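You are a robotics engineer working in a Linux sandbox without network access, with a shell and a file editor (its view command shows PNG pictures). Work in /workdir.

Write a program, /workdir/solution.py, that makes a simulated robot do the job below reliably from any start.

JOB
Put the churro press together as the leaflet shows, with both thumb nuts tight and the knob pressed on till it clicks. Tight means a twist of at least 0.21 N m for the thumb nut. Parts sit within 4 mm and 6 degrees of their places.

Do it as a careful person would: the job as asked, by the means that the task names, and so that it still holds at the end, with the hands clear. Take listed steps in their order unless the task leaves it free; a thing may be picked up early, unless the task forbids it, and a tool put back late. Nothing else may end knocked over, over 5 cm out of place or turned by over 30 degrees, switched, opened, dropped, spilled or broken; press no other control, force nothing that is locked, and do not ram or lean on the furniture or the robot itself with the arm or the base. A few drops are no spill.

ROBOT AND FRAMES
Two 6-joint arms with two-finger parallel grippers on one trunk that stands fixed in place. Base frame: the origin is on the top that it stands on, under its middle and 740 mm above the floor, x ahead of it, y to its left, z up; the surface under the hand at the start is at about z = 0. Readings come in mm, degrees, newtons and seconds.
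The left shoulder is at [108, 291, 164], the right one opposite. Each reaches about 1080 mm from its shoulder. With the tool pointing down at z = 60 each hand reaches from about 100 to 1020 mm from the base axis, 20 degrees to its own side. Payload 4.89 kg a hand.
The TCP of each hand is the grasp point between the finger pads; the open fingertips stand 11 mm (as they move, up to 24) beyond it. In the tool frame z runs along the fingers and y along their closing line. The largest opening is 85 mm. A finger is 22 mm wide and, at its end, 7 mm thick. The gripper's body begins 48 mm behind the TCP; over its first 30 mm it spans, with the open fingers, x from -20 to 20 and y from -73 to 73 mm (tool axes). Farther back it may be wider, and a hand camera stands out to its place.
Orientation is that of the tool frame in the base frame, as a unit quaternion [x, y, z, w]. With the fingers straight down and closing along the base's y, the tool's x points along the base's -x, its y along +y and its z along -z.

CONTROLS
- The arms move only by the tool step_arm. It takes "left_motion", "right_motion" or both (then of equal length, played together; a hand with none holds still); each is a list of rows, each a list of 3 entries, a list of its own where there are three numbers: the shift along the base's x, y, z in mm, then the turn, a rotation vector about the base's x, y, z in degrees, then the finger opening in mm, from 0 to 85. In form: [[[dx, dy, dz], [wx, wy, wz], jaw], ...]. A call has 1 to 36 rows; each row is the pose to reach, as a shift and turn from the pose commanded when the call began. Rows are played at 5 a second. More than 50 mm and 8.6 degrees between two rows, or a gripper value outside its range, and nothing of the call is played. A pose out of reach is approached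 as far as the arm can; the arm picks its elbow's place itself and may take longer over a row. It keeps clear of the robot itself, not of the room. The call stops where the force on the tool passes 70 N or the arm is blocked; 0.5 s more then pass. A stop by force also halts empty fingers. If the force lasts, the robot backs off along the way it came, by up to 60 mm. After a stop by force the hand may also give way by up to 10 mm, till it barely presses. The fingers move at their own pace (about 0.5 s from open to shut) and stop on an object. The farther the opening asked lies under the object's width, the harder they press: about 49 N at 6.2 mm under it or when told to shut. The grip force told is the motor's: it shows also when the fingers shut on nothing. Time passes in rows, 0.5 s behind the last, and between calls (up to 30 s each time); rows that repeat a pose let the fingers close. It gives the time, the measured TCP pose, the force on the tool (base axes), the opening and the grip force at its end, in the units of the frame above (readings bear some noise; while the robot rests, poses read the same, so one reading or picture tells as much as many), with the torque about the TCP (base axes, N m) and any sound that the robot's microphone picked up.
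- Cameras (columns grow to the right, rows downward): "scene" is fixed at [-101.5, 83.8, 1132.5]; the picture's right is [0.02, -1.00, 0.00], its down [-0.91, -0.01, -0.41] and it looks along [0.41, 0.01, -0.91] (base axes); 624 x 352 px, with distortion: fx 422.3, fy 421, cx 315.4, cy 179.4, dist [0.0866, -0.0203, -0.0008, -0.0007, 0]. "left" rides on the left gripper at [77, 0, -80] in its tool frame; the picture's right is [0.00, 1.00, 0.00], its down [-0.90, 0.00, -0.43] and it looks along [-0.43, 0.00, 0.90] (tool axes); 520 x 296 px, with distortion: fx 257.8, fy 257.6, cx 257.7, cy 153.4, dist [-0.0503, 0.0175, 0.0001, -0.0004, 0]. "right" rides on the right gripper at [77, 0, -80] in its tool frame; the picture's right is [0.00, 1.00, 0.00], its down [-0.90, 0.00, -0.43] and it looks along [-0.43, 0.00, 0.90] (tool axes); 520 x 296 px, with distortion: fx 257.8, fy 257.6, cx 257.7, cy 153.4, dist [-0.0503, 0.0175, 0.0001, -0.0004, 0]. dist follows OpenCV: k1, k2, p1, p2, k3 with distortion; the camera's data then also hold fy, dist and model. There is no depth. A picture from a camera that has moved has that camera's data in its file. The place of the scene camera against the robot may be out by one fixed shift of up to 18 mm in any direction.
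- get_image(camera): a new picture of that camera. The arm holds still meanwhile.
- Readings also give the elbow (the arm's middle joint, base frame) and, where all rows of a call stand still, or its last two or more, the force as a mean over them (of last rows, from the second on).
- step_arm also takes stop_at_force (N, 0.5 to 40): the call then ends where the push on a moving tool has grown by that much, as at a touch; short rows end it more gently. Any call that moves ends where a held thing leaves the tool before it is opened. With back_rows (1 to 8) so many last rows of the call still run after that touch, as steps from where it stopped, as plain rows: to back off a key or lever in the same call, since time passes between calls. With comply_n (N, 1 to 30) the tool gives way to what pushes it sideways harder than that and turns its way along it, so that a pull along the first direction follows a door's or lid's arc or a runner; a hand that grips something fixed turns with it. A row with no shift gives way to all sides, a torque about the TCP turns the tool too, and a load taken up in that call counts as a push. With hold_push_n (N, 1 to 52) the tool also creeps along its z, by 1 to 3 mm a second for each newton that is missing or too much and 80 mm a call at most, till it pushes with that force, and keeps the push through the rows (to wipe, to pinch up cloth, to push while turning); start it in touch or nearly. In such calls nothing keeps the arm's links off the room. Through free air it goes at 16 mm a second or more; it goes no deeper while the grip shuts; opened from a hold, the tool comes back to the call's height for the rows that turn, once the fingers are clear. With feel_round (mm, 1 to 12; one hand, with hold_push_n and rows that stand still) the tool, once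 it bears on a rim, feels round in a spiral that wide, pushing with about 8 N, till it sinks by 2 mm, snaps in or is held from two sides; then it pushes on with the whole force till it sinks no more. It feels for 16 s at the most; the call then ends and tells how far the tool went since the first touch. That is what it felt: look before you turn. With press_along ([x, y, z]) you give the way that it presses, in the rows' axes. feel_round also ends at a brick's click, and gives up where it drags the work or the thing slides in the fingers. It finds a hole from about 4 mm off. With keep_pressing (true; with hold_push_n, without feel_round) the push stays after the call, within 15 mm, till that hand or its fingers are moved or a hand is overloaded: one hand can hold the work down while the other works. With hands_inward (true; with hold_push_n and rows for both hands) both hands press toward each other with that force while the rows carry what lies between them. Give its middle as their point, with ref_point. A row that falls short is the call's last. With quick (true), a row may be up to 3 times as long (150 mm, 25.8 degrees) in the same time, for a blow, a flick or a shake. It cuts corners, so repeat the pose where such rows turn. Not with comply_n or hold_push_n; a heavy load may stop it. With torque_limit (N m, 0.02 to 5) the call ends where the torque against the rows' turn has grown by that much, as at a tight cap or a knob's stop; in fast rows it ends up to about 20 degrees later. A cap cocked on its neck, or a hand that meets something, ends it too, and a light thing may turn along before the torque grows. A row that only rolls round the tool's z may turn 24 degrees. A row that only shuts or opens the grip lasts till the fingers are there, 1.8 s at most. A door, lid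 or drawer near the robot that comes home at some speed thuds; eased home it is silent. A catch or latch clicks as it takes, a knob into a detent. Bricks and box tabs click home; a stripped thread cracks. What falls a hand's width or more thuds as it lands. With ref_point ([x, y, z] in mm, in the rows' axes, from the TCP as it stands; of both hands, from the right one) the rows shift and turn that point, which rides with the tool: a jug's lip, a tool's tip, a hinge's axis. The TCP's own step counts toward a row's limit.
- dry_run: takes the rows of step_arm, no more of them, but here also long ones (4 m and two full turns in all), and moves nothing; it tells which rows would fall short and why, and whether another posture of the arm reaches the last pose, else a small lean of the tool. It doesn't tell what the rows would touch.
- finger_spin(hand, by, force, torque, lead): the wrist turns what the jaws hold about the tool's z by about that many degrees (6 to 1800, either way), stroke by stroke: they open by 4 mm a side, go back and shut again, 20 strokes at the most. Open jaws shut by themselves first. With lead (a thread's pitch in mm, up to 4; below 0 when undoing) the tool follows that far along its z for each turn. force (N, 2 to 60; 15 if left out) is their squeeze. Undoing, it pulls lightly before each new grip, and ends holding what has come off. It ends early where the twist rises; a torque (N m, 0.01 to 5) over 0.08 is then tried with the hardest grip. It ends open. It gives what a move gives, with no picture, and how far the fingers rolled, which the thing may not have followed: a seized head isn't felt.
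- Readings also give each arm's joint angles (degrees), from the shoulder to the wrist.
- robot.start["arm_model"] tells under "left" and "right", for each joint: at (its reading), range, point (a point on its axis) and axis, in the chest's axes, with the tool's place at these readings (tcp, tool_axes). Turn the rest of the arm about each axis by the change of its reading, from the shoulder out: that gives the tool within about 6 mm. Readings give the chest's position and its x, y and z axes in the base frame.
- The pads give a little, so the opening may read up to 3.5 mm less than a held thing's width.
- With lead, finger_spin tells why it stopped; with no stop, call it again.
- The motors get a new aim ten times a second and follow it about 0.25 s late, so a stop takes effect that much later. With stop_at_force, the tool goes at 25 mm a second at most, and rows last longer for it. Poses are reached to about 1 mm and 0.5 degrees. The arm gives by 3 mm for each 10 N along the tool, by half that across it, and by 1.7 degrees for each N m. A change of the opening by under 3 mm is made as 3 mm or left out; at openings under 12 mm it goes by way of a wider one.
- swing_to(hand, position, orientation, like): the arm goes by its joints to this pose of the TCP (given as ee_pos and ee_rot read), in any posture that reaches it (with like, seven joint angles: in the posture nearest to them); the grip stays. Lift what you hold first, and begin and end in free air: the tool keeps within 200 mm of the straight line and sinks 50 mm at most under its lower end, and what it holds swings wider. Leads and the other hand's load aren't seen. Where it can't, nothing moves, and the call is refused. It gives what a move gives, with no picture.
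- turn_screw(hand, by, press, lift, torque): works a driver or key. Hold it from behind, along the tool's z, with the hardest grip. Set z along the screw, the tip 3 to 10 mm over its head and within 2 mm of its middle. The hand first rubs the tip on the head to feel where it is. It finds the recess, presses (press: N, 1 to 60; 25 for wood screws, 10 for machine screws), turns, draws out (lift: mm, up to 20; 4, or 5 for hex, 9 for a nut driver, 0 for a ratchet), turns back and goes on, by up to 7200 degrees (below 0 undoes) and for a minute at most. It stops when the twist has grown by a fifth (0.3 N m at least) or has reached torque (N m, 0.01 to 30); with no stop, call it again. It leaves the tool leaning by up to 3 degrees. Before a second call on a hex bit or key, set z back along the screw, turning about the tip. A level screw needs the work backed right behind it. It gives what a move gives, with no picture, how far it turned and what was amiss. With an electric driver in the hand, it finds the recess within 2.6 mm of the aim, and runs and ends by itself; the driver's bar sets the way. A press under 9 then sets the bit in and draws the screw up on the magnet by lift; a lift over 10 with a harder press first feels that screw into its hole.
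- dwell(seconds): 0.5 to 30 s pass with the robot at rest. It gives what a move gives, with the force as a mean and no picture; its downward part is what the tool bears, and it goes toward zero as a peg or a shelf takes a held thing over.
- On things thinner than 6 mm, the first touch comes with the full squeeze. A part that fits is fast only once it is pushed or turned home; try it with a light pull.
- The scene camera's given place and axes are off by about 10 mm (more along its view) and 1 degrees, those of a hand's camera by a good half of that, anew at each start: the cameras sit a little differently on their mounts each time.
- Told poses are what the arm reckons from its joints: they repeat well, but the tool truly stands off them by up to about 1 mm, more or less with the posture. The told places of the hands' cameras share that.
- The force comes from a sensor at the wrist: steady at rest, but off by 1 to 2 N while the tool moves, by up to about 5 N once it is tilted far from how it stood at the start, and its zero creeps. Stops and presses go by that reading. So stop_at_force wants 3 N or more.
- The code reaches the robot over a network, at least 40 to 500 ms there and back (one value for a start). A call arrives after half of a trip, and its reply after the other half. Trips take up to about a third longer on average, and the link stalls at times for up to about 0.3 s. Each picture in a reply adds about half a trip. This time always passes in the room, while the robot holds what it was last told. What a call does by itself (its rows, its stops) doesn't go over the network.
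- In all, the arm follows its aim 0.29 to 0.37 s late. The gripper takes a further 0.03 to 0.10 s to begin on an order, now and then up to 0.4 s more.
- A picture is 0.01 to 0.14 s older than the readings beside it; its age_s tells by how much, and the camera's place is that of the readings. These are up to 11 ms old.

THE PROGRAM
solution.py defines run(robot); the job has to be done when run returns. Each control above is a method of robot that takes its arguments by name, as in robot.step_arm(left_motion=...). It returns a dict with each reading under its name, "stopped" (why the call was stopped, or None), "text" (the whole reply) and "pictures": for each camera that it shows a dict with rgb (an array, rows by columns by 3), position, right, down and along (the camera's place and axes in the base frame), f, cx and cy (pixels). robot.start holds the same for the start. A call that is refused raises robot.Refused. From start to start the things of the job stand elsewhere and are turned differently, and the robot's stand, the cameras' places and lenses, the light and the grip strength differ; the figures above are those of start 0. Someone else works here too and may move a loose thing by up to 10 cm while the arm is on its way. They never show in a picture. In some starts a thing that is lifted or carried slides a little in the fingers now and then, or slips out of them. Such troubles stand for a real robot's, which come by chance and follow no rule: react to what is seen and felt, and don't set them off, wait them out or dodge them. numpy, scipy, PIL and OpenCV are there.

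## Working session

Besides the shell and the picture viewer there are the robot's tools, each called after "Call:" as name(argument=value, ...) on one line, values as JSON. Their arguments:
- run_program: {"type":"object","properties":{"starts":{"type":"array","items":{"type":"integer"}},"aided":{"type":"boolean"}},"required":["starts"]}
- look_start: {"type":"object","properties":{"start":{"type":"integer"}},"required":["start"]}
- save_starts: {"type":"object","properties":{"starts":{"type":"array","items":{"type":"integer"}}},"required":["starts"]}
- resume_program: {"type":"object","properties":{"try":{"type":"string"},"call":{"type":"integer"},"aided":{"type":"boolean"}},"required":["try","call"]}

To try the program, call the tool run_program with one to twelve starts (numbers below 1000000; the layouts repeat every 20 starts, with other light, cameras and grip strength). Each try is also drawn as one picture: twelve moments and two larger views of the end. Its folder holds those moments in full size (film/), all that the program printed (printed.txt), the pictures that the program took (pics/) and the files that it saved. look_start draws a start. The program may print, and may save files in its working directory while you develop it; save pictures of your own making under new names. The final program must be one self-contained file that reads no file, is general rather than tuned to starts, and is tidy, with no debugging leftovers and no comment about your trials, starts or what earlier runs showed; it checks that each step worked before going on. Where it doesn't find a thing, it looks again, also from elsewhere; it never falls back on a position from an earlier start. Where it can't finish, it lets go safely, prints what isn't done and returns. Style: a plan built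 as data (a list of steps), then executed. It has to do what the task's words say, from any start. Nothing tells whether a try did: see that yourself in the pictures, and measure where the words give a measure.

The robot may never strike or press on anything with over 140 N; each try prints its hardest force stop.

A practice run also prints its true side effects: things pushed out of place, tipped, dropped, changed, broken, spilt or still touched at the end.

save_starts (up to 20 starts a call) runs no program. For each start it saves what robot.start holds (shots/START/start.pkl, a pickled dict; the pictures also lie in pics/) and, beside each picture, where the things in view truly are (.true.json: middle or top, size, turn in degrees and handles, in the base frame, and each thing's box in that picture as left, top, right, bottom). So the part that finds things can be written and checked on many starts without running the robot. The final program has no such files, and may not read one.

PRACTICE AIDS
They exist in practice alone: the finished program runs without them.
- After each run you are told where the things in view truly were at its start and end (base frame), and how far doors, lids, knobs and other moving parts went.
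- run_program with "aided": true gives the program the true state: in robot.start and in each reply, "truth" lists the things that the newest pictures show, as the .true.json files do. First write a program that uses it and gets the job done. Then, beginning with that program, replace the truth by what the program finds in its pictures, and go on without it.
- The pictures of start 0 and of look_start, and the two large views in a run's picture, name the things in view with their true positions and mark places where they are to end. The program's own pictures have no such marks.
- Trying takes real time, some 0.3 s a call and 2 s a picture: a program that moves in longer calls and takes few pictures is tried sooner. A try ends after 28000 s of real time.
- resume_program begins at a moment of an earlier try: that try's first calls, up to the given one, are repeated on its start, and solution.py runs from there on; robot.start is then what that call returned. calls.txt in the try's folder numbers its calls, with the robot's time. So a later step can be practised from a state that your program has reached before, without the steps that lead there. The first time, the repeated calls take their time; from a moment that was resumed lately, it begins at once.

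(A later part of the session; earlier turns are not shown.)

```bash
cd /workdir; for f in runs/023*/log.txt; do grep -B3 -A1 "held thing left" $f | cut -c1-200 | sed "s#^#$(basename $(dirname $f)) #"; done | head -70; grep -h "^CHECK_GRIP" runs/023*/log.txt runs/022*/log.txt | cut -c1-140 | awk 'NR%2==0' | head -60
```

```text
023_start1 REFINE barrel [408.5 440.4  36.1] y30.0 l0.8 merit 0.65 n191 
023_start1 CHECK_GRIP [ -0.9   0.  -90.1] y-0.0 l0.0 nominal -91.2 err [-0.7  0.3  1. ] tilt 0 yaw 29.0 
023_start1 INSERT barrel onto the nozzle -145
023_start1   #101 247.1 l n20  [497.4, 367.4, 301.2] F [0.0, -0.2, -0.1] T [0.0, 0.02, 0.03] w 41.2 0.0 stopped in row 11 (left hand): the held thing left the tool; the comma {'heard': 'thud'}
023_start1 barrel onto the nozzle: the barrel slipped out of the fingers
023_start1 --
023_start1 REFINE barrel [463.  401.1  36.3] y14.9 l0.5 merit 0.51 n186 
023_start1 CHECK_GRIP [ -0.7  -0.  -90. ] y0.0 l0.0 nominal -91.2 err [-0.9 -0.2  1.5] tilt 0 yaw 3.0 
023_start1 INSERT barrel onto the nozzle -145
023_start1   #121 282.1 l n16  [463.7, 400.8, 245.3] F [0.4, -0.1, 0.0] T [-0.01, 0.04, -0.02] w 41.2 0.1 stopped in row 4 (left hand): the held thing left the tool; the comman 
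023_start1 barrel onto the nozzle: the barrel slipped out of the fingers
023_start1 --
023_start1 REFINE plunger [161.4 110.2  35.1] y64.7 l0.3 merit 0.80 n128 
023_start1 CHECK_GRIP [  -0.6    0.  -154.5] y-0.0 l0.0 nominal -154.7 err [-0.3 -0.   1.1] tilt 0 yaw -34.0 
023_start1 INSERT plunger into the barrel -45
023_start1   #165 367.1 r n11  [160.9, 110.5, 361.8] F [-0.2, -0.2, 0.0] T [0.03, -0.04, -0.02] w 0.0 21.2 stopped in row 6 (right hand): the held thing left the tool; the comma {'heard': 'thud'}
023_start1 plunger into the barrel: the plunger slipped out of the fingers
023_start10 REFINE barrel [203.3 186.7  35.2] y60.0 l0.3 merit 0.76 n205 
023_start10 CHECK_GRIP [ -0.9  -0.3 -90.8] y-0.0 l0.5 nominal -91.2 err [ 0.7 -0.6  1.1] tilt 0 yaw 177.0 
023_start10 INSERT barrel onto the nozzle -35
023_start10   #71 167.5 r n20  [193.1, 21.2, 275.7] F [0.5, 0.7, 0.1] T [-0.12, 0.09, -0.01] w 40.8 0.1 stopped in row 10 (right hand): the held thing left the tool; the comm {'heard': 'thud'}
023_start10 barrel onto the nozzle: the barrel slipped out of the fingers
023_start4 REFINE barrel [424.8 467.1  36.1] y29.9 l0.0 merit 0.64 n194 
023_start4 CHECK_GRIP [ -0.6   0.  -90.2] y-0.0 l0.1 nominal -91.2 err [-1.   0.2  1.2] tilt 0 yaw 61.0 
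023_start4 INSERT barrel onto the nozzle -145
023_start4   #70 148.4 l n21  [426.4, 467.7, 274.4] F [0.2, 0.4, 0.0] T [-0.08, 0.05, 0.01] w 41.7 0.1 stopped in row 4 (left hand): the held thing left the tool; the comman 
023_start4 barrel onto the nozzle: the barrel slipped out of the fingers
023_start5 REFINE nozzle [350.6 526.9  34.4] y45.3 l0.6 merit 0.87 n129 
023_start5 CHECK_GRIP [ -0.1  -0.  -38.7] y-0.0 l0.0 nominal -38.2 err [-0.4 -1.1 -0.1] tilt 0 yaw -1.0 
023_start5 INSERT nozzle into the cup, cone down -145
023_start5   #68 171.9 l n22  [372.0, 120.5, 248.0] F [1.5, 0.5, -0.3] T [-0.08, 0.24, 0.02] w 41.1 0.0 stopped in row 22 (left hand): the held thing left the tool; the comma {'heard': 'thud'}
023_start5 nozzle into the cup, cone down: the nozzle slipped out of the fingers
023_start6 SIGHT nozzle err [ 0.3 -2.  -0.5] tilt 0 yaw -145.0 
023_start6   #44 117.0 r n1  [87.9, 202.3, 38.5] F [0.0, 0.0, 0.7] T [-0.01, -0.02, 0.01] w 74.1 0.0  
023_start6   #45 118.2 r n2  [88.0, 202.4, 38.5] F [-0.1, 0.0, 0.7] T [0.02, -0.12, 0.0] w 50.0 31.8  
023_start6   #46 120.2 r n7 {'stop_at_force': 15} [86.9, 201.8, 73.9] F [-0.1, 0.1, 0.0] T [-0.02, -0.02, -0.02] w 41.2 0.0 stopped in row 7 (right hand): the held thing left the tool; the comma 
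023_start6 nozzle into the cup, cone down: the nozzle slipped out of the fingers
023_start6 --
023_start6 REFINE barrel [214.4  48.2  35.9] y-44.8 l0.2 merit 0.81 n175 
023_start6 CHECK_GRIP [ -1.3   0.1 -90.6] y0.0 l0.4 nominal -91.2 err [-0.6  0.9  0.9] tilt 0 yaw 3.0 
023_start6 INSERT barrel onto the nozzle -145
023_start6   #142 327.7 l n10  [309.8, 99.5, 276.2] F [0.4, 0.5, -0.1] T [-0.08, 0.07, 0.0] w 41.6 0.1 stopped in row 10 (left hand): the held thing left the tool; the comma {'heard': 'thud', 'hardest press of b
023_start6 barrel onto the nozzle: the barrel slipped out of the fingers
023_start7 REFINE plunger [250.7 350.4  33.3] y14.9 l0.3 merit 0.78 n130 
023_start7 CHECK_GRIP [   0.4   -0.2 -156.2] y-0.0 l0.0 nominal -154.7 err [ 0.6  0.1 -0.9] tilt 0 yaw 148.0 
023_start7 INSERT plunger into the barrel -135
023_start7   #119 297.1 l n24  [518.9, 233.6, 364.6] F [0.1, 0.1, -0.4] T [-0.02, 0.02, 0.0] w 0.0 32.4 stopped in row 17 (left hand): the held thing left the tool; the comma {'the right forearm leant on somethi
023_start7 plunger into the barrel: the plunger slipped out of the fingers
CHECK_GRIP [ -0.2   0.1 -37.5] y0.0 l0.0 nominal -38.2 err [ 0.  -0.9  0.9] tilt 0 yaw 47.0 
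CHECK_GRIP [  -1.     0.6 -173.6] y0.0 l0.3 nominal -154.7 err [-0.3 -0.1  1.5] tilt 0 yaw -34.0 
CHECK_GRIP [ -0.7  -0.  -90. ] y0.0 l0.0 nominal -91.2 err [-0.9 -0.2  1.5] tilt 0 yaw 3.0 
CHECK_GRIP [ -0.9   0.3 -89.6] y-0.0 l0.3 nominal -91.2 err [-0.4  0.6  1.2] tilt 1 yaw -65.0 
CHECK_GRIP [ -0.2  -0.1 -38.2] y0.0 l0.0 nominal -38.2 err [ 0.  -0.5 -0.6] tilt 1 yaw 79.0 
CHECK_GRIP [ -0.9  -0.3 -90.8] y-0.0 l0.5 nominal -91.2 err [ 0.7 -0.6  1.1] tilt 0 yaw 177.0 
CHECK_GRIP [ -0.5  -0.1 -37.8] y-0.0 l0.0 nominal -38.2 err [-0.2  0.7  0.5] tilt 0 yaw -65.0 
CHECK_GRIP [ -1.   -0.3 -89.5] y0.0 l0.3 nominal -91.2 err [-0.9  1.   2.1] tilt 0 yaw 93.0 
CHECK_GRIP [  -0.1    0.  -153. ] y0.0 l0.0 nominal -154.7 err [-0.4  0.5  2.1] tilt 0 yaw 149.0 
CHECK_GRIP [  0.2   0.1 -26.8] y-0.0 l0.0 nominal -26.2 err [ 0.2 -0.4 -0.8] tilt 0 yaw 90.0 
CHECK_GRIP [ -1.   -0.  -27.3] y-0.0 l0.0 nominal -27.9 err [ 0.4 -0.2  1. ] tilt 0 yaw 170.0 
CHECK_GRIP [ -0.7  -0.1 -27.1] y0.0 l0.0 nominal -27.9 err [ 0.4 -0.1  0.9] tilt 0 yaw -15.0 
CHECK_GRIP [ -0.6   0.1 -36.5] y-0.0 l0.0 nominal -37.1 err [ 0.4 -0.1  0.7] tilt 0 yaw -69.0 
CHECK_GRIP [ -0.5   0.  -38.1] y0.0 l0.0 nominal -38.2 err [-0.9 -0.6 -0.2] tilt 0 yaw 51.0 
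CHECK_GRIP [ -1.   -0.6 -91.2] y-0.0 l0.6 nominal -91.2 err [-0.1  0.   0. ] tilt 0 yaw -72.0 
CHECK_GRIP [   0.    -0.1 -154.8] y-0.0 l0.0 nominal -154.7 err [-0.7  0.4 -0.4] tilt 0 yaw -152.0 
CHECK_GRIP [ -0.3  -0.  -38.6] y-0.0 l0.0 nominal -38.2 err [-0.1  1.1  0.2] tilt 0 yaw -102.0 
CHECK_GRIP [  -1.2    0.1 -153.2] y0.0 l0.0 nominal -154.7 err [ 0.2 -0.9  0.9] tilt 0 yaw -5.0 
CHECK_GRIP [ -0.1  -0.  -38.7] y-0.0 l0.0 nominal -38.2 err [-0.4 -1.1 -0.1] tilt 0 yaw -1.0 
CHECK_GRIP [  6.9  -0.  -32.5] y-0.0 l25.0 nominal -38.2 err [-2.1  1.2  3. ] tilt 12 yaw 28.0 
CHECK_GRIP [  3.   -0.2 -36.2] y0.0 l9.1 nominal -38.2 err [-0.6  0.4  0.2] tilt 0 yaw -65.0 
CHECK_GRIP [ -0.3  -0.  -38.2] y-0.0 l0.0 nominal -38.2 err [-0.5  0.3  0.6] tilt 0 yaw -55.0 
CHECK_GRIP [ -1.3   0.1 -90.6] y0.0 l0.4 nominal -91.2 err [-0.6  0.9  0.9] tilt 0 yaw 3.0 
CHECK_GRIP [  0.8  -0.  -38.1] y0.0 l0.0 nominal -38.2 err [ 0.5 -0.2  0.8] tilt 1 yaw 38.0 
CHECK_GRIP [ -0.9  -0.1 -89.5] y0.0 l0.2 nominal -91.2 err [ 0.2 -0.   2.2] tilt 0 yaw -106.0 
CHECK_GRIP [  0.5   0.  -39.7] y-0.0 l0.0 nominal -38.2 err [ 0.2  0.3 -1.2] tilt 0 yaw -127.0 
CHECK_GRIP [ -1.1  -0.1 -90.8] y-0.0 l0.2 nominal -91.2 err [0.4 0.7 0.3] tilt 0 yaw 149.0 
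CHECK_GRIP [   0.3   -0.1 -156.2] y0.0 l0.0 nominal -154.7 err [ 0.8  0.2 -1.7] tilt 0 yaw 90.0 
CHECK_GRIP [ -0.1   0.2 -26.7] y-0.0 l0.0 nominal -26.2 err [ 1.3  0.9 -0.7] tilt 0 yaw -89.0 
CHECK_GRIP [  0.3   0.1 -28.4] y-0.0 l0.0 nominal -27.9 err [ 1.2  0.7 -1. ] tilt 0 yaw 81.0 
CHECK_GRIP [ -0.7   0.  -27.3] y0.0 l0.0 nominal -27.9 err [-0.6 -0.4  0.6] tilt 0 yaw -113.0 
CHECK_GRIP [ -2.4  -0.2 -34.7] y0.0 l0.0 nominal -37.1 err [-1.9 -0.8  2.8] tilt 0 yaw 57.0 
CHECK_GRIP [  0.3  -0.1 -39. ] y-0.0 l0.0 nominal -38.2 err [ 0.7 -0.1 -0.7] tilt 0 yaw -154.0 
CHECK_GRIP [ -1.6  -0.5 -90.1] y-0.0 l0.6 nominal -91.2 err [0.6 0.5 1.2] tilt 0 yaw 63.0 
CHECK_GRIP [   0.2   -0.4 -155.6] y0.0 l0.7 nominal -154.7 err [-0.2  0.3 -0.2] tilt 0 yaw -93.0 
CHECK_GRIP [  0.1   0.1 -27.7] y0.0 l0.0 nominal -26.2 err [ 0.6  0.7 -1.4] tilt 0 yaw -97.0 
CHECK_GRIP [  1.   -0.  -29.5] y0.0 l0.0 nominal -27.9 err [ 0.9  0.5 -1.5] tilt 0 yaw -14.0 
CHECK_GRIP [ -0.1   0.  -28. ] y0.0 l0.0 nominal -27.9 err [-0.1 -0.2  0.3] tilt 0 yaw 128.0 
CHECK_GRIP [  2.    0.1 -41.2] y-0.0 l0.0 nominal -37.1 err [ 1.3  1.1 -4.4] tilt 0 yaw 171.0 
CHECK_GRIP [  0.3  -0.  -38.5] y-0.0 l0.0 nominal -38.2 err [-0.9 -0.2 -1.4] tilt 0 yaw 153.0 
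CHECK_GRIP [ -0.3  -0.  -90.7] y-0.0 l0.0 nominal -91.2 err [-1.2  0.3  0.7] tilt 0 yaw 32.0 
CHECK_GRIP [   0.1    0.1 -155.3] y0.0 l0.0 nominal -154.7 err [-0.1 -0.4 -0.9] tilt 0 yaw -88.0 
CHECK_GRIP [  0.1   0.  -27.8] y-0.0 l0.0 nominal -26.2 err [-0.5  1.  -1.4] tilt 0 yaw -138.0 
CHECK_GRIP [  0.7   0.  -28. ] y0.0 l0.0 nominal -27.9 err [-0.3 -0.3 -0. ] tilt 0 yaw 95.0 
CHECK_GRIP [  0.2  -0.  -28.3] y-0.0 l0.0 nominal -27.9 err [ 0.7 -0.3  0.1] tilt 0 yaw -134.0 
CHECK_GRIP [  0.4   0.1 -37.4] y-0.0 l0.0 nominal -37.1 err [ 0.1  0.  -0.6] tilt 0 yaw 132.0 
```

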